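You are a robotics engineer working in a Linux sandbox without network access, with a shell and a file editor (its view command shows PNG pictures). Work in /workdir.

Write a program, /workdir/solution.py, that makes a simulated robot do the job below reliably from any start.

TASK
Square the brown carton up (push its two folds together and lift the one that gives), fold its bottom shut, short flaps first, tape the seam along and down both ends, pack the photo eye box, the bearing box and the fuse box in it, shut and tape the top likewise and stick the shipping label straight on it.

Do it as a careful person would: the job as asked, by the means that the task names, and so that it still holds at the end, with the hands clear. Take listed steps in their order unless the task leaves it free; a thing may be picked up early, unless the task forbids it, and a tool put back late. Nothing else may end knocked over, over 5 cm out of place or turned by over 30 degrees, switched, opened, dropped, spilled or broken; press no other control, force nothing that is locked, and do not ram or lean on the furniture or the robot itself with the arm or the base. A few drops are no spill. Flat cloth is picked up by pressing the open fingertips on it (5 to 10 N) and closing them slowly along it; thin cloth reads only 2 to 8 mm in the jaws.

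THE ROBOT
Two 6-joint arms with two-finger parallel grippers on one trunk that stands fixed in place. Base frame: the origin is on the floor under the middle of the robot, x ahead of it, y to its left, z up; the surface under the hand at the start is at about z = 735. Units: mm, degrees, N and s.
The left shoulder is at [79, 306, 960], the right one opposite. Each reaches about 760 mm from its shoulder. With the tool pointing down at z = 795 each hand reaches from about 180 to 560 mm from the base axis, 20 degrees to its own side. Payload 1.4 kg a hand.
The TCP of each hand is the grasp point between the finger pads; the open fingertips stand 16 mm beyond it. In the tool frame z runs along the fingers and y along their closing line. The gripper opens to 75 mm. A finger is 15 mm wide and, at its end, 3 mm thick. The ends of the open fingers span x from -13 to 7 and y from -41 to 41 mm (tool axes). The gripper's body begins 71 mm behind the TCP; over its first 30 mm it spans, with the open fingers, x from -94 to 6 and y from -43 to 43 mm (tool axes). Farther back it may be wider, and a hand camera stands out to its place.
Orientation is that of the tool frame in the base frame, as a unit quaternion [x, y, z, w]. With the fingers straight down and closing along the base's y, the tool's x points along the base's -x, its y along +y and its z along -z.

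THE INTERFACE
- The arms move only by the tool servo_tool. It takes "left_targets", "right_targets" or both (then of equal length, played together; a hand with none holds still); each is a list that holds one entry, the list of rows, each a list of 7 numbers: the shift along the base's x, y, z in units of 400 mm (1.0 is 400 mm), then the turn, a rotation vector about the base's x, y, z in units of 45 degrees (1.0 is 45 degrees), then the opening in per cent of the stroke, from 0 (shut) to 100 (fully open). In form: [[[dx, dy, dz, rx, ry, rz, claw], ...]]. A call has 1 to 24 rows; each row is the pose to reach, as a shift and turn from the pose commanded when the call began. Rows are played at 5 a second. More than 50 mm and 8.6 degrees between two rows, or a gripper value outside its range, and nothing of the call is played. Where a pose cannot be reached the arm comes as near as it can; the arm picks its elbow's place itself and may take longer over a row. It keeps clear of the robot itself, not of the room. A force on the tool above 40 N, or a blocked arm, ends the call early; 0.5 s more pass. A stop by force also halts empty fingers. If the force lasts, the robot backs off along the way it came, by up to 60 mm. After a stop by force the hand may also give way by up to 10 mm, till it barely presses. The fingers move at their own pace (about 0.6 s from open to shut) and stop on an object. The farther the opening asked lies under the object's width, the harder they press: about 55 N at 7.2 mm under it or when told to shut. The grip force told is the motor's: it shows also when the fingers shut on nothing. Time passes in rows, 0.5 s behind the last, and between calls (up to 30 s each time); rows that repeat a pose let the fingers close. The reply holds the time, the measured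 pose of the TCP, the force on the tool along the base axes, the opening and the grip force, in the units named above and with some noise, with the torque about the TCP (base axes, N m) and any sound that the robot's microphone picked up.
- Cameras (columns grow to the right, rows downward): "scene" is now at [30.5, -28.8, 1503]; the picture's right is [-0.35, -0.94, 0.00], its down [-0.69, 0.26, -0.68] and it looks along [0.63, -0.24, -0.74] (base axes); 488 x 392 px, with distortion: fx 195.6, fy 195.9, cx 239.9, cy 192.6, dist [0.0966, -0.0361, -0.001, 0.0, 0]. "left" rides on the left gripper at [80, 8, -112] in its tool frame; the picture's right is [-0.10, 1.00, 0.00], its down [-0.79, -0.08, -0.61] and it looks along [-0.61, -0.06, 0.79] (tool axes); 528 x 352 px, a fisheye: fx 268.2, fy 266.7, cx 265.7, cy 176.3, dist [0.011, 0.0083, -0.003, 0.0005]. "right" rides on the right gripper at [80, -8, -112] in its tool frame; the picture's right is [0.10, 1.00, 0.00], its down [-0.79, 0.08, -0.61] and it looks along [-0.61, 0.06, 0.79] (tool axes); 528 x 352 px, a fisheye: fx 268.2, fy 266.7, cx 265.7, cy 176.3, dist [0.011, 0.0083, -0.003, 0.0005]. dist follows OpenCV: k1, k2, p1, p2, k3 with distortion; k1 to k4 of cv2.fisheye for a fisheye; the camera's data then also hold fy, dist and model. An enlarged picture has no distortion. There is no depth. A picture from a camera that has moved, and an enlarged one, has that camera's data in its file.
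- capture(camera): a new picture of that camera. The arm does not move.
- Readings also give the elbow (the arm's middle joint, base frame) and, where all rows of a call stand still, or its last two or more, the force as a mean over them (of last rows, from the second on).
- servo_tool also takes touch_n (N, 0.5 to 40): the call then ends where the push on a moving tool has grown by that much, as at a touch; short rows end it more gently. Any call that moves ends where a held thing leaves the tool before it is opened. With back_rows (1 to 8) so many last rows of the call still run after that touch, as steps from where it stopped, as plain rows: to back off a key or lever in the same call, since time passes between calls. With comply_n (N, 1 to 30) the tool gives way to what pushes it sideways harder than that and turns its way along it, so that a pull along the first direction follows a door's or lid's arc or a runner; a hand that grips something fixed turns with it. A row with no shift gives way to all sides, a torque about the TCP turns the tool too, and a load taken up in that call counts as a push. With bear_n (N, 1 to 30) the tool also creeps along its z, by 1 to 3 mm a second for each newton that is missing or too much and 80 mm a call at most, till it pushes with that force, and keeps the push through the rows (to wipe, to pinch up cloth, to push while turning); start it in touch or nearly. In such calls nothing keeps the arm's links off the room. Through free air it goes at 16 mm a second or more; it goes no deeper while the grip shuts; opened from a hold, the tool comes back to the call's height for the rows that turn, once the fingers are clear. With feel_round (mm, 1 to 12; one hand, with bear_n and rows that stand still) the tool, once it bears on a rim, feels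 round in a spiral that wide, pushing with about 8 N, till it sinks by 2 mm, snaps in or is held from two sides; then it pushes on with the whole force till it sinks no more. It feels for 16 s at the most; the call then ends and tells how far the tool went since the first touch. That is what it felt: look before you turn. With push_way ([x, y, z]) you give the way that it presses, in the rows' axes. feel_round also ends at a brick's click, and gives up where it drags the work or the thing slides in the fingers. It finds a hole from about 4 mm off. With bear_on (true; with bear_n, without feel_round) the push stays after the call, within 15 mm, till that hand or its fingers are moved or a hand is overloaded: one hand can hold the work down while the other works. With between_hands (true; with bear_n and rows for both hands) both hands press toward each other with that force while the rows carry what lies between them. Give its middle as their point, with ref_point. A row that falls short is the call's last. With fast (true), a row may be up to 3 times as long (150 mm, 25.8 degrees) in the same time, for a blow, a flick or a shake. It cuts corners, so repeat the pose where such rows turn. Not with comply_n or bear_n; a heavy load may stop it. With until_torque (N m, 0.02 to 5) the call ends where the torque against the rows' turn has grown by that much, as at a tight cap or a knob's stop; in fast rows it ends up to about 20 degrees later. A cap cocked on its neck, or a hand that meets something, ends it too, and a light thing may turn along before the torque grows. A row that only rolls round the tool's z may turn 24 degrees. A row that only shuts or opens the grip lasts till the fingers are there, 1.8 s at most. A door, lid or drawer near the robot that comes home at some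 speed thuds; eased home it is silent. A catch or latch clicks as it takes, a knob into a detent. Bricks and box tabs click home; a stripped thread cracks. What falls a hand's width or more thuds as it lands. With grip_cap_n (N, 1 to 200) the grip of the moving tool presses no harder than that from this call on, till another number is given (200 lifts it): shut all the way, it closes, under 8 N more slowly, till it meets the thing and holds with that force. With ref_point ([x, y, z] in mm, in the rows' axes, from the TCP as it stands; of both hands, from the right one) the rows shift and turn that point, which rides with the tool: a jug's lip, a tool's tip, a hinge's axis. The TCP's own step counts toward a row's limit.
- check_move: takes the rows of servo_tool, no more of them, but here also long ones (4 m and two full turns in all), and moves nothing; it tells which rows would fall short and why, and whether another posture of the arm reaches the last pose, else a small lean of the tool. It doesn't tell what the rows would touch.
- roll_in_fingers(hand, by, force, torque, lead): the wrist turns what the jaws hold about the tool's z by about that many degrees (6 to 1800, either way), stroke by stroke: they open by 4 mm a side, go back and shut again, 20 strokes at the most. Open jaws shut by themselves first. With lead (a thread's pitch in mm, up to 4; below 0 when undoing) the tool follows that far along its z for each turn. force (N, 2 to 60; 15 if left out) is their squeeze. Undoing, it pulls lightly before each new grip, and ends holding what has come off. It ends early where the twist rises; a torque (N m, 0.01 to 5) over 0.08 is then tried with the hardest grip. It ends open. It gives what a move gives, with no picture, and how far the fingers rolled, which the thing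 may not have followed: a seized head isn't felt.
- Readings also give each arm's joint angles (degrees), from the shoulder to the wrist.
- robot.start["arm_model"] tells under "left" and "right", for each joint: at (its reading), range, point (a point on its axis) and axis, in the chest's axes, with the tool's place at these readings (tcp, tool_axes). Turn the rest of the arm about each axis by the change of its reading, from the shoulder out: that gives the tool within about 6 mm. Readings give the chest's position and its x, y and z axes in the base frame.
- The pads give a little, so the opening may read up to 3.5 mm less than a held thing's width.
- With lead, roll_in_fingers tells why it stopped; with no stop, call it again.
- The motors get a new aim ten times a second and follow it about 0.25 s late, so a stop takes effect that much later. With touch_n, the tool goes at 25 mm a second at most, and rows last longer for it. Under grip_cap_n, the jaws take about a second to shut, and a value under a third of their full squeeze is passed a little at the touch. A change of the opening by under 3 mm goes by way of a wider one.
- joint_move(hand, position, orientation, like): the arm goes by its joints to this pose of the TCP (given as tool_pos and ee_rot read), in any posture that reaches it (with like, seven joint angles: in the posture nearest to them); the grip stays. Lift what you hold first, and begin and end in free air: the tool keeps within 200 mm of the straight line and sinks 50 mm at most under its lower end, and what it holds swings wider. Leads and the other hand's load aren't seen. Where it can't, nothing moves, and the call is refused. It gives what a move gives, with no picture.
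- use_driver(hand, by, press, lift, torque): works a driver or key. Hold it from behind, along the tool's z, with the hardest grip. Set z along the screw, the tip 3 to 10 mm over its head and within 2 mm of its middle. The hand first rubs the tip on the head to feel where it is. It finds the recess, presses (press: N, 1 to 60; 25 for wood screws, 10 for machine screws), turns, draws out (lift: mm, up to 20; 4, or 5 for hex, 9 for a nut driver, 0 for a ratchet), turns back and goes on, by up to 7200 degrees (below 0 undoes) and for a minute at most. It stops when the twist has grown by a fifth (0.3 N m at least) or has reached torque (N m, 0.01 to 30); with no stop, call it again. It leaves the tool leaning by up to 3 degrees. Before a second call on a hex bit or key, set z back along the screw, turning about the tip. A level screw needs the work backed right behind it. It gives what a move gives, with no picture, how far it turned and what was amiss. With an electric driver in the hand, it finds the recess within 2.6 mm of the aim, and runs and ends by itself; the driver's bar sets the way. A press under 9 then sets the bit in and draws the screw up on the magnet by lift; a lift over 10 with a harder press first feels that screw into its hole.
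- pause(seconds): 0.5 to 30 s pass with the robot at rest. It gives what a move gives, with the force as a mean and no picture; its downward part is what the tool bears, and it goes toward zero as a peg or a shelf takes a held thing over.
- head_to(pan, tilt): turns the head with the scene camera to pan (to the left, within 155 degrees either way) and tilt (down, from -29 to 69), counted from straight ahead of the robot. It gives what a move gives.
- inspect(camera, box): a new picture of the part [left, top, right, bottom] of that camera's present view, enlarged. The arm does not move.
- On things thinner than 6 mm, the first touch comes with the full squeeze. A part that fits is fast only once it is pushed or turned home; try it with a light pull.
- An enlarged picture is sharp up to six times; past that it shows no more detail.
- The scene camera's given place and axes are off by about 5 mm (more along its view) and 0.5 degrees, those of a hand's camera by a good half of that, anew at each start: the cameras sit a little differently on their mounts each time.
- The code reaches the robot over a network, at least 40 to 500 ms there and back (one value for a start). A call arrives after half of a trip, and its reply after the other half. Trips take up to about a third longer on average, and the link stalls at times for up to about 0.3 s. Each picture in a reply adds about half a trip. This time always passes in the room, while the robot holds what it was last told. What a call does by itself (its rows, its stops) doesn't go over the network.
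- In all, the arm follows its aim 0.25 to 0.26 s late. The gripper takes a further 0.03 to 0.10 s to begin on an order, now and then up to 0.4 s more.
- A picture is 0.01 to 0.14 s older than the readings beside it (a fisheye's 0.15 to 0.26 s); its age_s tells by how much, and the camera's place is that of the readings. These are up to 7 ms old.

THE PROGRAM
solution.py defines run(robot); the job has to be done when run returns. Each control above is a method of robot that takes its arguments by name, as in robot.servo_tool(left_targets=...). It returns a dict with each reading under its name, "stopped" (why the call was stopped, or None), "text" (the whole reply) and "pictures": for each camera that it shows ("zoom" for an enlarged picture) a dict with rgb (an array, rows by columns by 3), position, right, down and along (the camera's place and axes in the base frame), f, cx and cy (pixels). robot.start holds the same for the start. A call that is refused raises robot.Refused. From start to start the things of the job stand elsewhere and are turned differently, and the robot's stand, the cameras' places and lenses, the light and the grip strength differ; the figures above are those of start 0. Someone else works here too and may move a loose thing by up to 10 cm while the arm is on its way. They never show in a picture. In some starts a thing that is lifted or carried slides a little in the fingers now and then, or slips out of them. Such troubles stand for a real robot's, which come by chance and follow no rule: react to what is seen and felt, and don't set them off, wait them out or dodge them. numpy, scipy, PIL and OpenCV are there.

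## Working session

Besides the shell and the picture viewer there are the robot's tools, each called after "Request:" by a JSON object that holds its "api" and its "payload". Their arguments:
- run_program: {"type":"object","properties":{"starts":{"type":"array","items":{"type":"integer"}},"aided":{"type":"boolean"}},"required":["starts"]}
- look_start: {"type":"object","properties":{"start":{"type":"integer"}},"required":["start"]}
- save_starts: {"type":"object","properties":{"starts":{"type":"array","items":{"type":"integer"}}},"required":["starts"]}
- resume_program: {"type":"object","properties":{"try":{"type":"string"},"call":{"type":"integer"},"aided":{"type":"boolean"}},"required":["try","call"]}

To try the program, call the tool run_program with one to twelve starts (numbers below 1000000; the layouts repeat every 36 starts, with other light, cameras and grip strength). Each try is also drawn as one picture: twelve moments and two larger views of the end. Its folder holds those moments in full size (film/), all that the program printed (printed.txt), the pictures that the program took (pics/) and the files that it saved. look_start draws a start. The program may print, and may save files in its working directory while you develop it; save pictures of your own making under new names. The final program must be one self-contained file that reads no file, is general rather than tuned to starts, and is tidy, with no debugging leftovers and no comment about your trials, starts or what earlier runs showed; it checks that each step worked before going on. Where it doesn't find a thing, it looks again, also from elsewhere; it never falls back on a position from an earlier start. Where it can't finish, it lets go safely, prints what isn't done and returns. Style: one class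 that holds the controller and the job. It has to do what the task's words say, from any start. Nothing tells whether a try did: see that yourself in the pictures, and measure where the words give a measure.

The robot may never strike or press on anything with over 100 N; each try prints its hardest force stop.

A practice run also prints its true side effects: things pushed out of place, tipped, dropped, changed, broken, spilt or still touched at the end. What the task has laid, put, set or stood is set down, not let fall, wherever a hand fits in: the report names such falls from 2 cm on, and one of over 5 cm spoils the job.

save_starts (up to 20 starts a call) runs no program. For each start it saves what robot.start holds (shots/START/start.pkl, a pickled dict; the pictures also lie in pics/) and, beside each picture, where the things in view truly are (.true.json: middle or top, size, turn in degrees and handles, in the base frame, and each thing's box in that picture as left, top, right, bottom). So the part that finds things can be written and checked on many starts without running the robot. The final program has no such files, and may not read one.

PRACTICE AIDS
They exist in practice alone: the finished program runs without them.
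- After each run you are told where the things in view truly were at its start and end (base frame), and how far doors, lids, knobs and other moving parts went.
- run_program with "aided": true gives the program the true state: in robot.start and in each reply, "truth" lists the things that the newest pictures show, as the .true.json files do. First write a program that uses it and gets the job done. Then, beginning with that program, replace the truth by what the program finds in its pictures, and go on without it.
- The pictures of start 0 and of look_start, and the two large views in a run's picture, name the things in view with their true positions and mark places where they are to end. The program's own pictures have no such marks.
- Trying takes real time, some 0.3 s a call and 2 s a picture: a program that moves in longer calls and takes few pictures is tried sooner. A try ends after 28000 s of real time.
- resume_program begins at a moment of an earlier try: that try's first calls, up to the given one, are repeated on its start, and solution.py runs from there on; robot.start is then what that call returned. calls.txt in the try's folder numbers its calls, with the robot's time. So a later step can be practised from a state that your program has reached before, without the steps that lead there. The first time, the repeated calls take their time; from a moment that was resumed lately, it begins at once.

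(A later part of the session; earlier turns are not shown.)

```bash
cd /workdir && cat harness.py lg.sh dev.py; cat src/f_look.py
```

```text
# ======== development harness
import pickle, time, traceback
np.set_printoptions(precision=1, suppress=True, linewidth=200)
class Counting:
    def __init__(s, robot, n): s.robot = robot; s.n = n; s.start = robot.start; s.Refused = robot.Refused; s.truth = {}; s.now = []; s.t = 0
    def __getattr__(s, k):
        f = getattr(s.robot, k)
        def g(**a):
            s.n += 1
            try: r = f(**a)
            except s.Refused as e: LOG(f'REFUSED {k} {e}'); raise
            s.t = r.get('time_s', s.t)
            js = lambda: ' '.join(str([round(v) for v in r.get(h + '_joint angles', [])]) for h in SIDE)
            if r.get('stopped'): LOG(f'STOP {k} {r["stopped"][:90]} {js()}')
            if r.get('heard'): LOG(f'heard {r["heard"]}')
            if 'out of reach' in r.get('text', ''): LOG('REACH ' + r['text'][r['text'].index('out of reach') - 11:][:260].replace('\n', ' ') + js())
            if k in ('inspect', 'capture'): s.now = r.get('truth') or []; s.truth.update({t['name']: t for t in s.now})
            return r
        return g
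def LOG(t):
    with open('log.txt', 'a') as f: f.write(f'{C.n:4d} {C.t:4.0f} {time.process_time():4.0f} {t}\n')
def traced(name, after=None, before=None):
    f = getattr(Packer, name)
    def g(s, *a, **k):
        if before: LOG(f'{name} {before(s, *a, **k)}')
        r = f(s, *a, **k)
        if after:
            t = after(s, r, *a, **k)
            if t: LOG(f'{name}: {t}')
        return r
    setattr(Packer, name, g)
def angles():
    o = [''.join(w[0] for w in t['name'].split()[2:]).replace('bw', 'Bw') + f"={t['now']:.0f}" for t in C.now if 'now' in t]
    o += [f"{t['name'][:7]}{[round(v) for v in t['centre']]}y{t['yaw']:.0f}t{t['tilt']}" for t in C.now if t['name'] in ('brown carton', 'shipping label', *BOXES)]
    return ' '.join(sorted(o))
TRUE = {'carton': 'brown carton', 'label': 'shipping label', 'tape gun': 'red tape gun', 'leaflet': 'carton leaflet'}
def versus(s, n):
    t = C.truth.get(TRUE.get(n, n)); return f"{n} {s.places.get(n)} true {t and (t['centre'], t['yaw'], t['tilt'])}"
traced('survey', lambda s, r: f'edges {s.near} {s.left}\n' + '\n'.join('      ' + versus(s, n) for n in s.places))
traced('fit_arm', lambda s, r, h: f'{h} {len(s.sightings[h])} {s.errors[h]}')
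traced('measure', lambda s, r, *a: f"{r} {s.places['carton']} {angles()}")
_match = Packer.match
def match(*a):
    r = _match(*a); LOG(f'match_carton {r[0]} {r[1]:.2f}'); return r
Packer.match = staticmethod(match)
for _n in ('tape_cover', 'label_on_top', 'seen_inside'): traced(_n, lambda s, r, *a: f'{r}')
traced('push_box', lambda s, r, n: f'{n} {s.places[n]}')
traced('measure_corner', lambda s, r: f"{s.corner:.1f} {s.places['carton']} {angles()}")
traced('refind', lambda s, r, n: versus(s, n) + ' ON SIDE' * (s.boxes.get(n) != BOXES.get(n)))
traced('confirm', lambda s, r, h, n: f'{2 * six_of(inverse(on_table(*s.places[n])) @ r @ on_table(*s.places[n]))[[0, 1, 5]]}')
traced('follow', lambda s, r, ways, *a, **k: ' | '.join(f"{h[0]} {origin(w.poses[-1]).round()} e{(origin(s.tip(h)) - origin(w.poses[-1])).round()} F{w.forces[-1].round()} w{s.opening(h):.0f}" for h, w in ways.items()))
for _n in ('slide', 'haul'): traced(_n, before=lambda s, g, *a: f"{s.places['carton']} -> {g}")
traced('drag', before=lambda s, h, n, p, w, g: f"{h} {n} {s.places[n]} -> {g}")
traced('squeeze', before=lambda s, m, g, *a, **k: f"half {m[1]:.0f} {s.places['carton']} -> {g}")
traced('shift_box', lambda s, r, n, d: f'{n} {s.places[n]}')
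def rolled(s, r, tape, hold):
    F = inverse(on_table(*s.places['carton'])); p = s.loads['right'].point; now = carry(F @ s.tip('right'), p[None])[0]; aim_ = carry(F @ tape.poses[-1], p[None])[0]
    extra = ''
    if abs(aim_[0]) > 120 and aim_[2] < s.middle + HALF_HEIGHTS[0] and len(tape.poses) > 3:
        s.zoom((*s.places['carton'][:2], 880), 560)
        extra = angles() + ' GUN ' + str([(t['centre'], t['yaw'], t['tilt']) for t in C.now if t['name'] == 'red tape gun']) + ' FL ' + str([t['centre'] for t in C.now if 'long' in t['name'] and 'centre' in t])
    return f"roller {aim_.round()} e{(now - aim_).round()} turn {six_of(F @ s.tip('right') @ inverse(tape.poses[-1]) @ inverse(F))[3:].round()} {extra}"
traced('roll', rolled)
traced('trim', lambda s, r, h, w, *a: f'{origin(r)} left {s.miss(h, w)}')
_choose = Packer.choose_gun_grip
def choose(s):
    r = _choose(s); s.grip_ = r[0]; LOG(f'gun grip {origin(r[0])} tilt {bearing(-r[0][2, 2], r[0][0, 2]):.0f} cost {r[2]:.1f}'); return r
Packer.choose_gun_grip = choose
traced('gun_seat', lambda s, r: f"{r[1]} {six_of(inverse(s.returns['right'][2]) @ r[0])}")
_set_down = Packer.set_down
def set_down(s, hand, name, phases, place=None):
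    follow, n = s.follow, [0]
    def spy(ways, *a, **k):
        follow(ways, *a, **k)
        if a == (10, 2) and (origin(s.tip(hand)) - origin(phases[0].poses[-1]))[2] >= 11 and not n[0]:
            n[0] = 1; s.zoom(origin(s.tip(hand)) + 60 * Z, 450); s.hand_view(hand)
            LOG(f'HIGH {name} q {s.read_joints(hand)} lag {s.command[hand][:6] - s.read_joints(hand)} local {six_of(inverse(on_table(*s.places["carton"])) @ s.tip(hand) @ inverse(DOWN))} {angles()}')
    s.follow = spy
    try: return _set_down(s, hand, name, phases, place)
    finally: del s.follow
Packer.set_down = set_down
traced('break_open', lambda s, r, p: f"{r} span {length(origin(s.tip('left')) - origin(s.tip('right'))):.1f}")
traced('let_go', before=lambda s: traceback.format_exc(limit=-1).strip().split('\n')[-1])
_plan = Packer.plan
def plan(s, hand, action, start=None, goal=None, load=EMPTY, blocks=()):
    c = s.rate(hand, action, s.places['carton'] if start is None else start, goal, load, blocks=blocks)
    if c.min() > 8: LOG(f'plan {hand} cost {c.min():.1f} option {c.argmin()}')
    return _plan(s, hand, action, start, goal, load, blocks)
Packer.plan = plan
def run(robot):
    global C
    C = Counting(robot, RESUME[1] if RESUME else 0); first = 0
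    if RESUME:
        job = Packer.__new__(Packer); first, state = pickle.load(open(f'/workdir/runs/{RESUME[0]}/state_{RESUME[1]}.pkl', 'rb')); job.__dict__.update({'gun_home': None, 'seated': None, **state}, robot=C, troubles=(RuntimeError, ValueError, LookupError, C.Refused), loads=dict.fromkeys(SIDE, EMPTY), returns={}, adrift=set()); job.boxes = {n: Box(*state.get('boxes', BOXES)[n]) for n in BOXES}; first -= 10 <= first < 15 and RESUME[0] < '043'
    else: job = Packer(C)
    todo = job.steps()
    def wrapped(k, name, step):
        def g():
            state = {a: v for a, v in job.__dict__.items() if a not in ('robot', 'steps', 'loads', 'returns', 'seated', 'troubles')}
            state['sight'] = None; state['boxes'] = {n: tuple(b) for n, b in job.boxes.items()}
            if state['scene']: state['scene'] = {a: v for a, v in state['scene'].items() if a not in ('rgb', 'chroma', 'tints')}
            state['reading'] = {a: v for a, v in state['reading'].items() if a != 'pictures'}
            pickle.dump((k, state), open(f'state_{C.n}.pkl', 'wb')); LOG(f'==== {k} {name}'); step()
        return g
    job.steps = lambda: [(n, wrapped(k, n, f)) for k, (n, f) in enumerate(todo)][first:UPTO]
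    try: job.run()
    except Exception: LOG(traceback.format_exc()); print(traceback.format_exc()[-600:])
    try:
        job.zoom((*job.places['carton'][:2], 800), 450); C.capture(camera='scene')
        LOG('final ' + angles() + str([(t['centre'], t['yaw']) for t in C.now if t['name'] in ('red tape gun', 'label feeder')]))
        if C.now: job.stand_back(PARKED); C.head_to(pan=150., tilt=0.)
    except Exception: pass
    LOG('end')
#!/bin/bash
# lg.sh try from to [width]: compact log
awk -v a=${2:-0} -v b=${3:-99999} '$1+0>=a && $1+0<=b' runs/$1/log.txt | grep -v -E 'match_carton|fit_arm' | sed -E 's/ (bearing|fuse bo|photo e|shippin)\[[^ ]+ [^ ]+ [^ ]+//g; s/ F\[-?0\. +-?0\. +-?0\.\]//g; s/\.( |\])/\1/g; s/ +/ /g; s/\[ /[/g; s/follow: //; s/ \(the readings.*//; s/ [a-z]{3}=-?[01]\b//g' | cut -c1-${4:-170}
import glob,json,pickle,time,sys,os
os.environ.setdefault('OMP_NUM_THREADS','1'); os.environ.setdefault('OPENBLAS_NUM_THREADS','1')
_all=f'/tmp/all_{os.getpid()}.py'
open(_all,'w').write(''.join(open(f).read() for f in sorted(glob.glob('/workdir/src/*.py'))))
exec(compile(open(_all).read(),_all,'exec'))
np.set_printoptions(precision=1,suppress=True,linewidth=200)
def load(f):
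    c=json.load(open(f[:-4]+'.json')); c['rgb']=cv2.imread(f)[...,::-1].copy(); return c
def draw(view,shape,im=None,col=(0,255,0),s=1):
    if im is None: im=cv2.resize(np.ascontiguousarray(view['rgb'][...,::-1]),None,fx=s,fy=s,interpolation=cv2.INTER_CUBIC)
    for c,V in shape:
        r=(project(view,outline(view,V,10)@V)+.5)*s-.5
        cv2.polylines(im,[np.round(r*16).astype(np.int32)],True,col,1,cv2.LINE_AA,4)
    return im
def tile(ims,cols,f='v/m.png'):
    h=max(i.shape[0] for i in ims);w=max(i.shape[1] for i in ims)
    ims=[np.pad(i,((0,h-i.shape[0]),(0,w-i.shape[1]),(0,0))) for i in ims]; ims+=[ims[0]*0]*(-len(ims)%cols)
    cv2.imwrite(f,np.vstack([np.hstack(ims[i:i+cols]) for i in range(0,len(ims),cols)]))
def tp(t,dyaw=0): return np.array([*t['centre'][:2],t['yaw']+dyaw])
class _U(pickle.Unpickler):
    def find_class(s,m,n):
        return globals()[n] if n in globals() and not m.startswith('numpy') and m!='builtins' else super().find_class(m,n)
def job_at(run,call):
    k,st=_U(open(f'/workdir/runs/{run}/state_{call}.pkl','rb')).load()
    j=Packer.__new__(Packer); j.__dict__.update({'gun_home':None,**st},loads=dict.fromkeys(SIDE,EMPTY),returns={},homes={},adrift=set()); j.boxes={n:Box(*st.get('boxes',BOXES)[n]) for n in BOXES}; return j
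def zoom_at(run,call):
    """the zoom picture of this inspect call"""
    calls=[int(l.split()[0]) for l in open(f'/workdir/runs/{run}/calls.txt') if 'inspect' in l]
    return sorted(glob.glob(f'/workdir/runs/{run}/pics/*zoom.png'))[calls.index(call)]
def zoom_after(run,call):
    return zoom_at(run,min(int(l.split()[0]) for l in open(f'/workdir/runs/{run}/calls.txt') if 'inspect' in l and int(l.split()[0])>call))
def pic_at(run,call):
    """the picture of this capture or inspect call"""
    calls=[int(l.split()[0]) for l in open(f'/workdir/runs/{run}/calls.txt') if 'inspect' in l or 'capture' in l]
    fs=[f for f in sorted(glob.glob(f'/workdir/runs/{run}/pics/*.png')) if not os.path.basename(f).startswith('000')]
    return fs[calls.index(call)]
def caps(run,a,b,kind='capture'):
    return [int(l.split()[0]) for l in open(f'/workdir/runs/{run}/calls.txt') if kind in l and a<=int(l.split()[0])<=b]
    # ------------------------------------------------------------ looking

    def scene_view(self, picture):
        view = view_of(picture)
        return dict(view, pose=view['pose'] @ self.scene_error)

    def camera(self, hand):
        """The pose of a hand's camera on that hand."""
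        return self.mounts[hand] @ nudge(self.errors[hand][9:])

    def hand_view(self, hand):
        """A picture of a hand's camera; the arm must have been at rest."""
        picture = self.robot.capture(camera=hand)['pictures'][hand]
        return dict(view_of(picture), pose=self.tip(hand) @ self.camera(hand))

    def turn_head(self, pan):
        self.reading = self.robot.head_to(pan=pan, tilt=56.)
        self.scene = self.scene_view(self.robot.capture(camera='scene')['pictures']['scene'])

    def zoom(self, point, size):
        """An enlarged picture, size mm wide, round a point."""
        whole = np.array(self.scene['light'].shape[::-1])
        half = size / 2 * self.scene['f'] / length(point - origin(self.scene['pose'])) * whole / whole[0]
        middle = np.clip(project(self.scene, np.array(point, float)), half, whole - half)
        box = np.r_[middle - half, middle + half].astype(int).tolist()
        return self.scene_view(self.robot.inspect(camera='scene', box=box)['pictures']['zoom'])

    def overviews(self):
        """Views of the whole table, set after set: from the head, from the head turned, and from the hands."""
        for pan in (-15., -35., 10.):
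            self.turn_head(pan)
            yield [self.scene, self.zoom((480, 130, TABLE), 800), self.zoom((520, -400, TABLE), 900)]
        self.stand_back(LOOKING)
        self.reading = self.robot.pause(seconds=1.)
        views = [self.hand_view(hand) for hand in SIDE]
        self.stand_back(PARKED)
        yield views

    def close_up(self, name, place, view=None):
        """Refines a thing's place in this or an enlarged picture. Gives the picture, or None if it is not there."""
        shape = self.shape_of(name)
        middle = carry(on_table(*place), bounds(shape)).mean(0)
        view = view or self.zoom(middle, CLOSE_UP.get(name, 320))
        if name == 'leaflet':
            self.places[name] = np.array(place)
            return view
        if name == 'carton':
            opposite = (*(2 * middle[:2] - place[:2]), place[2] + 180)
            place = min((settle(view, shape, guess)[0] for guess in (place, opposite)),
                        key=lambda guess: slot_light(view, guess))
        place, share = settle(view, shape, place)
        if name in BOXES and name in self.homes:
            fallen = on_its_side(self.boxes[name])
            other_place, other_share = settle(view, box_shape(fallen), place)
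            if other_share > max(share + .08, .45):
                self.boxes[name], place, share = fallen, other_place, other_share
        if share > .45:
            self.places[name] = np.array([*place[:2], wrap(place[2])])
            return view

    def find(self, names):
        """Searches the table for these things, and gives a close picture of each."""
        self.stand_back(PARKED)
        found = {}
        for views in self.overviews():
            if not self.places:
                self.near, self.left = table_edges(self.scene)
            for name in set(names) - set(found):
                xs = 560 if name == 'leaflet' else 150, 1000
                scans = [scan(view, MARKS[name], xs, (-850, self.left), YAWS.get(name, range(0, 180, 6)))
                         for view in views]
                (score, place), view = max(zip(scans, views), key=lambda pair: pair[0][0])
                view = score > .4 and (self.close_up(name, place)
                                       or view.get('model') == 'fisheye' and self.close_up(name, place, view))
                if view:
                    found[name] = view
            if len(found) == len(names):
                return found
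        raise RuntimeError('not found: ' + ', '.join(set(names) - set(found)))

    def hidden(self, name):
        """Whether the carton hides a thing from the head."""
        ray = np.linspace((*self.places[name][:2], TABLE), origin(self.scene['pose']), 60)
        return name != 'carton' and gap(ray, self.blocks(['carton'])[0]).min() < 25

    def refind(self, name):
        """Looks at a thing where it was, and searches for it if it has gone."""
        if name not in self.places or not (self.close_up(name, self.places[name]) or self.hidden(name)):
            self.find([name])

    def survey(self):
        """Finds everything, and from the things' known sizes how the head camera sits on its mount."""
        views = self.find(list(MARKS))
        del views['leaflet']

        def model(values):
            return [(dict(view, pose=view['pose'] @ nudge(values[:6])), placed(on_table(*place), self.shape_of(name)))
                    for (name, view), place in zip(views.items(), values[6:].reshape(-1, 3))]
        start = np.concatenate([np.zeros(6), *(self.places[name] for name in views)])
        values = fit(model, start, [5, 7, 9, .5, .5, .5] + [30, 30, 10] * len(views), (8, 8, 4, 2, 2))[0]
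        self.scene_error = self.scene_error @ nudge(values[:6])
        self.places.update(zip(views, values[6:].reshape(-1, 3)))

    def view_points(self, hand, count=8):
        """Postures, as unlike as can be, in which a hand's camera sees much of what is on the table."""
        random, tries = np.random.default_rng(1), 3000
        carton = carry(on_table(*self.places['carton']), bounds(self.shape)).mean(0)
        others = np.mean([(*self.places[name][:2], TABLE) for name in (*BOXES, 'label')], 0)
        poses = (aim(random.uniform(-70, 70, tries) - 30 * SIDE[hand], random.uniform(-5, 45, tries))
                 @ turn(X, random.uniform(-35, 35, tries)) @ turn(Z, random.uniform(-50, 50, tries)))
        camera = (carton + (others - carton) * (.55 if hand == 'left' else .05) + random.normal(0, 20, (tries, 3))
                  - direct(poses, (-.35, 0, .94)) * random.uniform(280, 400, (tries, 1)))
        poses[:, :3, 3] = camera - direct(poses, origin(self.mounts[hand]))
        joints, frames, room = self.posture(hand, poses)
        middles, radii = self.arm_balls(frames, np.zeros(tries), BALLS)
        margin = np.min([(gap(middles, corners) - radii).min(-1) for corners in self.blocks(self.places)], 0)
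        margin = np.minimum(margin, self.body_margin(frames, middles, radii))
        free = (room > 8) & (margin > 55) & (origin(poses)[:, 2] > TABLE + 120) & (poses[:, 2, 2] < -.55)
        joints = joints[free][:150]
        chosen = joints[:1]
        while len(chosen) < count:
            unlike = length((joints[:, None] - chosen) * (2, 1, 1, 1, 1, .7)).min(1)
            chosen = np.vstack([chosen, joints[unlike.argmax()]])
        return chosen[np.argsort(chosen[:, 5])]

    def fit_arm(self, hand):
        """Fits the errors of an arm to where its camera was seen to be and where it touched the table."""
        joints, cameras, weights = map(np.array, zip(*self.sightings[hand]))
        usual = np.array([1, 1, 1, 5, 5, 3, 20, 20, 20, 2.5, 2.5, 4, .35, .35, .35])

        def misses(errors):
            poses = inverse(cameras) @ true_pose(hand, joints, errors) @ self.mounts[hand] @ nudge(errors[9:])
            heights = [(true_pose(hand, touch, errors)[2, 3] - TABLE - 1.2) / .3 for touch in self.touches[hand]]
            return np.concatenate([*(weight @ six_of(pose) for weight, pose in zip(weights, poses)),
                                   heights, errors / usual])
        self.errors[hand] = least_squares(misses, self.errors[hand], loss='soft_l1', f_scale=2).x

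    def calibrate(self):
        """The arms are not where they read: each camera is located from the things in several postures."""
        before = dict(self.places)
        shape = [piece for name in set(MARKS) - {'leaflet'}
                 for piece in placed(on_table(*self.places[name]), self.shape_of(name))]
        for hand in SIDE:
            self.sightings[hand] = []
            for joints in self.view_points(hand):
                self.travel({hand: np.r_[joints, 0]})
                self.reading = self.robot.pause(seconds=.5)
                pose, share, information = locate(self.hand_view(hand), shape)
                if share > .4:
                    doubt = 4 * inverse(information + 1e-6 * np.eye(6)) + np.diag(np.repeat((.7, .15), 3) ** 2)
                    self.sightings[hand].append((self.bent_joints(hand), pose, np.linalg.cholesky(inverse(doubt)).T))
            self.stand_back(PARKED, [hand])
        for name in ('carton', 'tape gun', *BOXES):
            self.refind(name)
        if length(self.places['carton'] - before['carton']) > 4 or min(map(len, self.sightings.values())) < 5:
            raise RuntimeError('the hands could not be located')
        for hand in SIDE:
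            self.fit_arm(hand)

    def carton_looks(self):
        """Pictures of the carton, each with places to look for it: where it was, then all round, then from the side."""
        place = self.places['carton']
        middle = carry(on_table(*place), bounds(self.shape)).mean(0)
        self.stand_back()
        yield self.zoom(middle, 620), place[None]
        self.stand_back(PARKED)
        for pan in (-15., -30.):
            self.turn_head(pan)
            around = block(range(-120, 121, 40), range(-120, 121, 40), (-40, -20, 0, 20, 40))
            yield self.zoom(middle, 900), place + around

    @staticmethod
    def match(view, shape, guesses, angle):
        """The place and angle near these at which shape(values) suits a view best, and the share of outline met."""
        values = max(([*guess, angle] for guess in guesses), key=lambda values: agreement(view, shape(values)))
        values = climb(lambda values: agreement(view, shape(values)), values, (10, 10, 6, 8))[0]
        return fit(lambda values: [(view, shape(values))], values, [10] * 4, (16, 8, 4, 2, 2))[:2]

    def measure(self, *shapes):
        """Measures the carton, which may be askew, and tells which of these shapes it has, if any are given."""
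        shapes = shapes or [self.shape]
        for view, guesses in self.carton_looks():
            matches = [self.match(view, lambda values: placed(on_table(*values[:3]) @ shear(values[3]), shape),
                                  guesses, 0)
                       for shape in shapes]
            scores = np.array([agreement(view, placed(on_table(*values[:3]) @ shear(values[3]), shape))
                               for (values, _), shape in zip(matches, shapes)])
            best = int(np.argmax(scores / abs(scores).max() + [.15 * share for _, share in matches]))
            if matches[best][1] > .35:
                self.places['carton'], self.shape, self.sight = matches[best][0][:3], shapes[best], view
                return best
        raise RuntimeError('the carton is not as it should be')

    def measure_corner(self):
        """Measures the lying carton and the angle between its walls."""
        def shape(values):
            return placed(on_table(*values[:3]), lying_shape(values[3]))
        for view, guesses in self.carton_looks():
            values, share = max((self.match(view, shape, guesses, corner) for corner in (8, 45, 90)),
                                key=lambda pair: pair[1])
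            if share > .35:
                self.places['carton'], self.corner = values[:3], max(values[3], FLAT)
                self.shape = lying_shape(self.corner)
                return
        raise RuntimeError('the carton is not as it should be')

    def long_leans(self):
        """By how much the long flaps of the open carton lean in, in the last picture of it."""
        def model(values):
            shape = standing(self.middle, values[4:6], values[6:])
            return [(self.sight, placed(on_table(*values[:3]) @ shear(values[3]), shape))]
        return fit(model, np.r_[self.places['carton'], [0] * 5], [10] * 3 + [5] * 5)[0][6:]

    def confirm(self, hand, name):
        """Checks with the camera of a hand come for a thing that it still lies there. Gives the shift to make."""
        self.reading = self.robot.pause(seconds=.5)
        view, shape, known = self.hand_view(hand), self.shape_of(name), self.places[name]
        seen, share, _ = fit(lambda values: [(view, placed(on_table(*values), shape))], known, (4, 4, 3), (8, 4, 2, 2))
        if share < .25 or length(seen - known) > 14 + 3 * self.doubt:
            del self.places[name]
            raise RuntimeError(f'the {name} is no longer where it was')
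        return on_table(*(seen + known) / 2) @ inverse(on_table(*known))

    def gun_seat(self):
        """The hand's present pose on the gun, and whether that could be seen; if not, the gun has slid far.

        The stripes of roll and hub that show between the fingers are matched with those at the time of taking it.
        """
        def stripes(view, grips):
            rise = cv2.Sobel(np.log(view['light']), cv2.CV_32F, 0, 1) / 4
            values = sample(rise / (abs(rise) + .06), project(lens, carry(inverse(grips), points)))
            values = values - values.mean(-1, keepdims=True)
            return values / length(values)[..., None]
        self.reading = self.robot.pause(seconds=.5)
        lens, first = dict(self.seated, pose=self.camera('right')), self.returns['right'][2]
        across, down = (project(lens, carry(inverse(first), GUN_FACE)) - project(lens, np.array([-27., 0, -23]))).T
        points = GUN_FACE[(abs(across - 2) < 15) & (down < 50)]
        grips = slid(first, *block(range(-4, 14), range(-4, 13), [0]).T[:2])
        scores = stripes(self.hand_view('right'), grips) @ stripes(self.seated, first)
        seen = scores.max() > .5
        grip = grips[scores.argmax()] if seen else slid(first, 16, 8)
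        self.loads['right'] = gun_load(grip)
        return grip, seen

    def on_top(self):
        return on_table(*self.places['carton']) @ shift(z=self.middle + HALF_HEIGHTS[0] + BOARD)

    def tape_cover(self):
        """The share of the seam that is more deeply coloured than the card beside it, in the last picture."""
        points = carry(self.on_top(), block(range(-100, 101, 5), (-52, -7, 7, 52), [0]))
        depth = sample(self.sight['chroma'].real, project(self.sight, points)).reshape(-1, 4)
        return np.mean(depth[:, 1:3].min(1) - depth[:, ::3].min(1) > .2)

    def label_on_top(self):
        """The label's place on the carton in the last picture of that, or None."""
        def shape(values):
            return placed(self.on_top() @ shift(*values[:2], -FEEDER_HEIGHT) @ turn(Z, values[2]), LABEL)
        guesses = block(range(-40, 41, 10), range(-45, 46, 10), (-15, 0, 15))
        pale = np.clip(1 - self.sight['chroma'].real / .35, 0, 1)
        scores = [cv2.mean(pale, paint(self.sight, shape(values)))[0] for values in guesses]
        view = dict(self.sight, tints={'white': pale})
        place = fit(lambda values: [(view, shape(values))], guesses[np.argmax(scores)], (10, 10, 10),
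                    (12, 8, 4, 2, 2))[0]
        return place if max(scores) > .6 else None

    def seen_inside(self, name):
        """Looks into the carton for a box, with the hand that gets over it best."""
        above = [(cost, [way(shift(z=230) @ aim(*style))])
                 for cost, style in styles(dict.fromkeys(range(0, 360, 30), 0), {0: 0, 20: 1})]
        hand = min(SIDE, key=lambda hand: self.effort([(hand, above)], self.places['carton']))
        self.approach({hand: self.plan(hand, above)})
        self.reading = self.robot.pause(seconds=.5)
        view = self.hand_view(hand)
        self.stand_back()
        points = carry(on_table(*self.places['carton']), block(range(-105, 106, 5), range(-70, 71, 5), [35]))
        return (sample(tint(view, BOXES[name].colour), project(view, points)) > .5).sum() * 25 > 300
```

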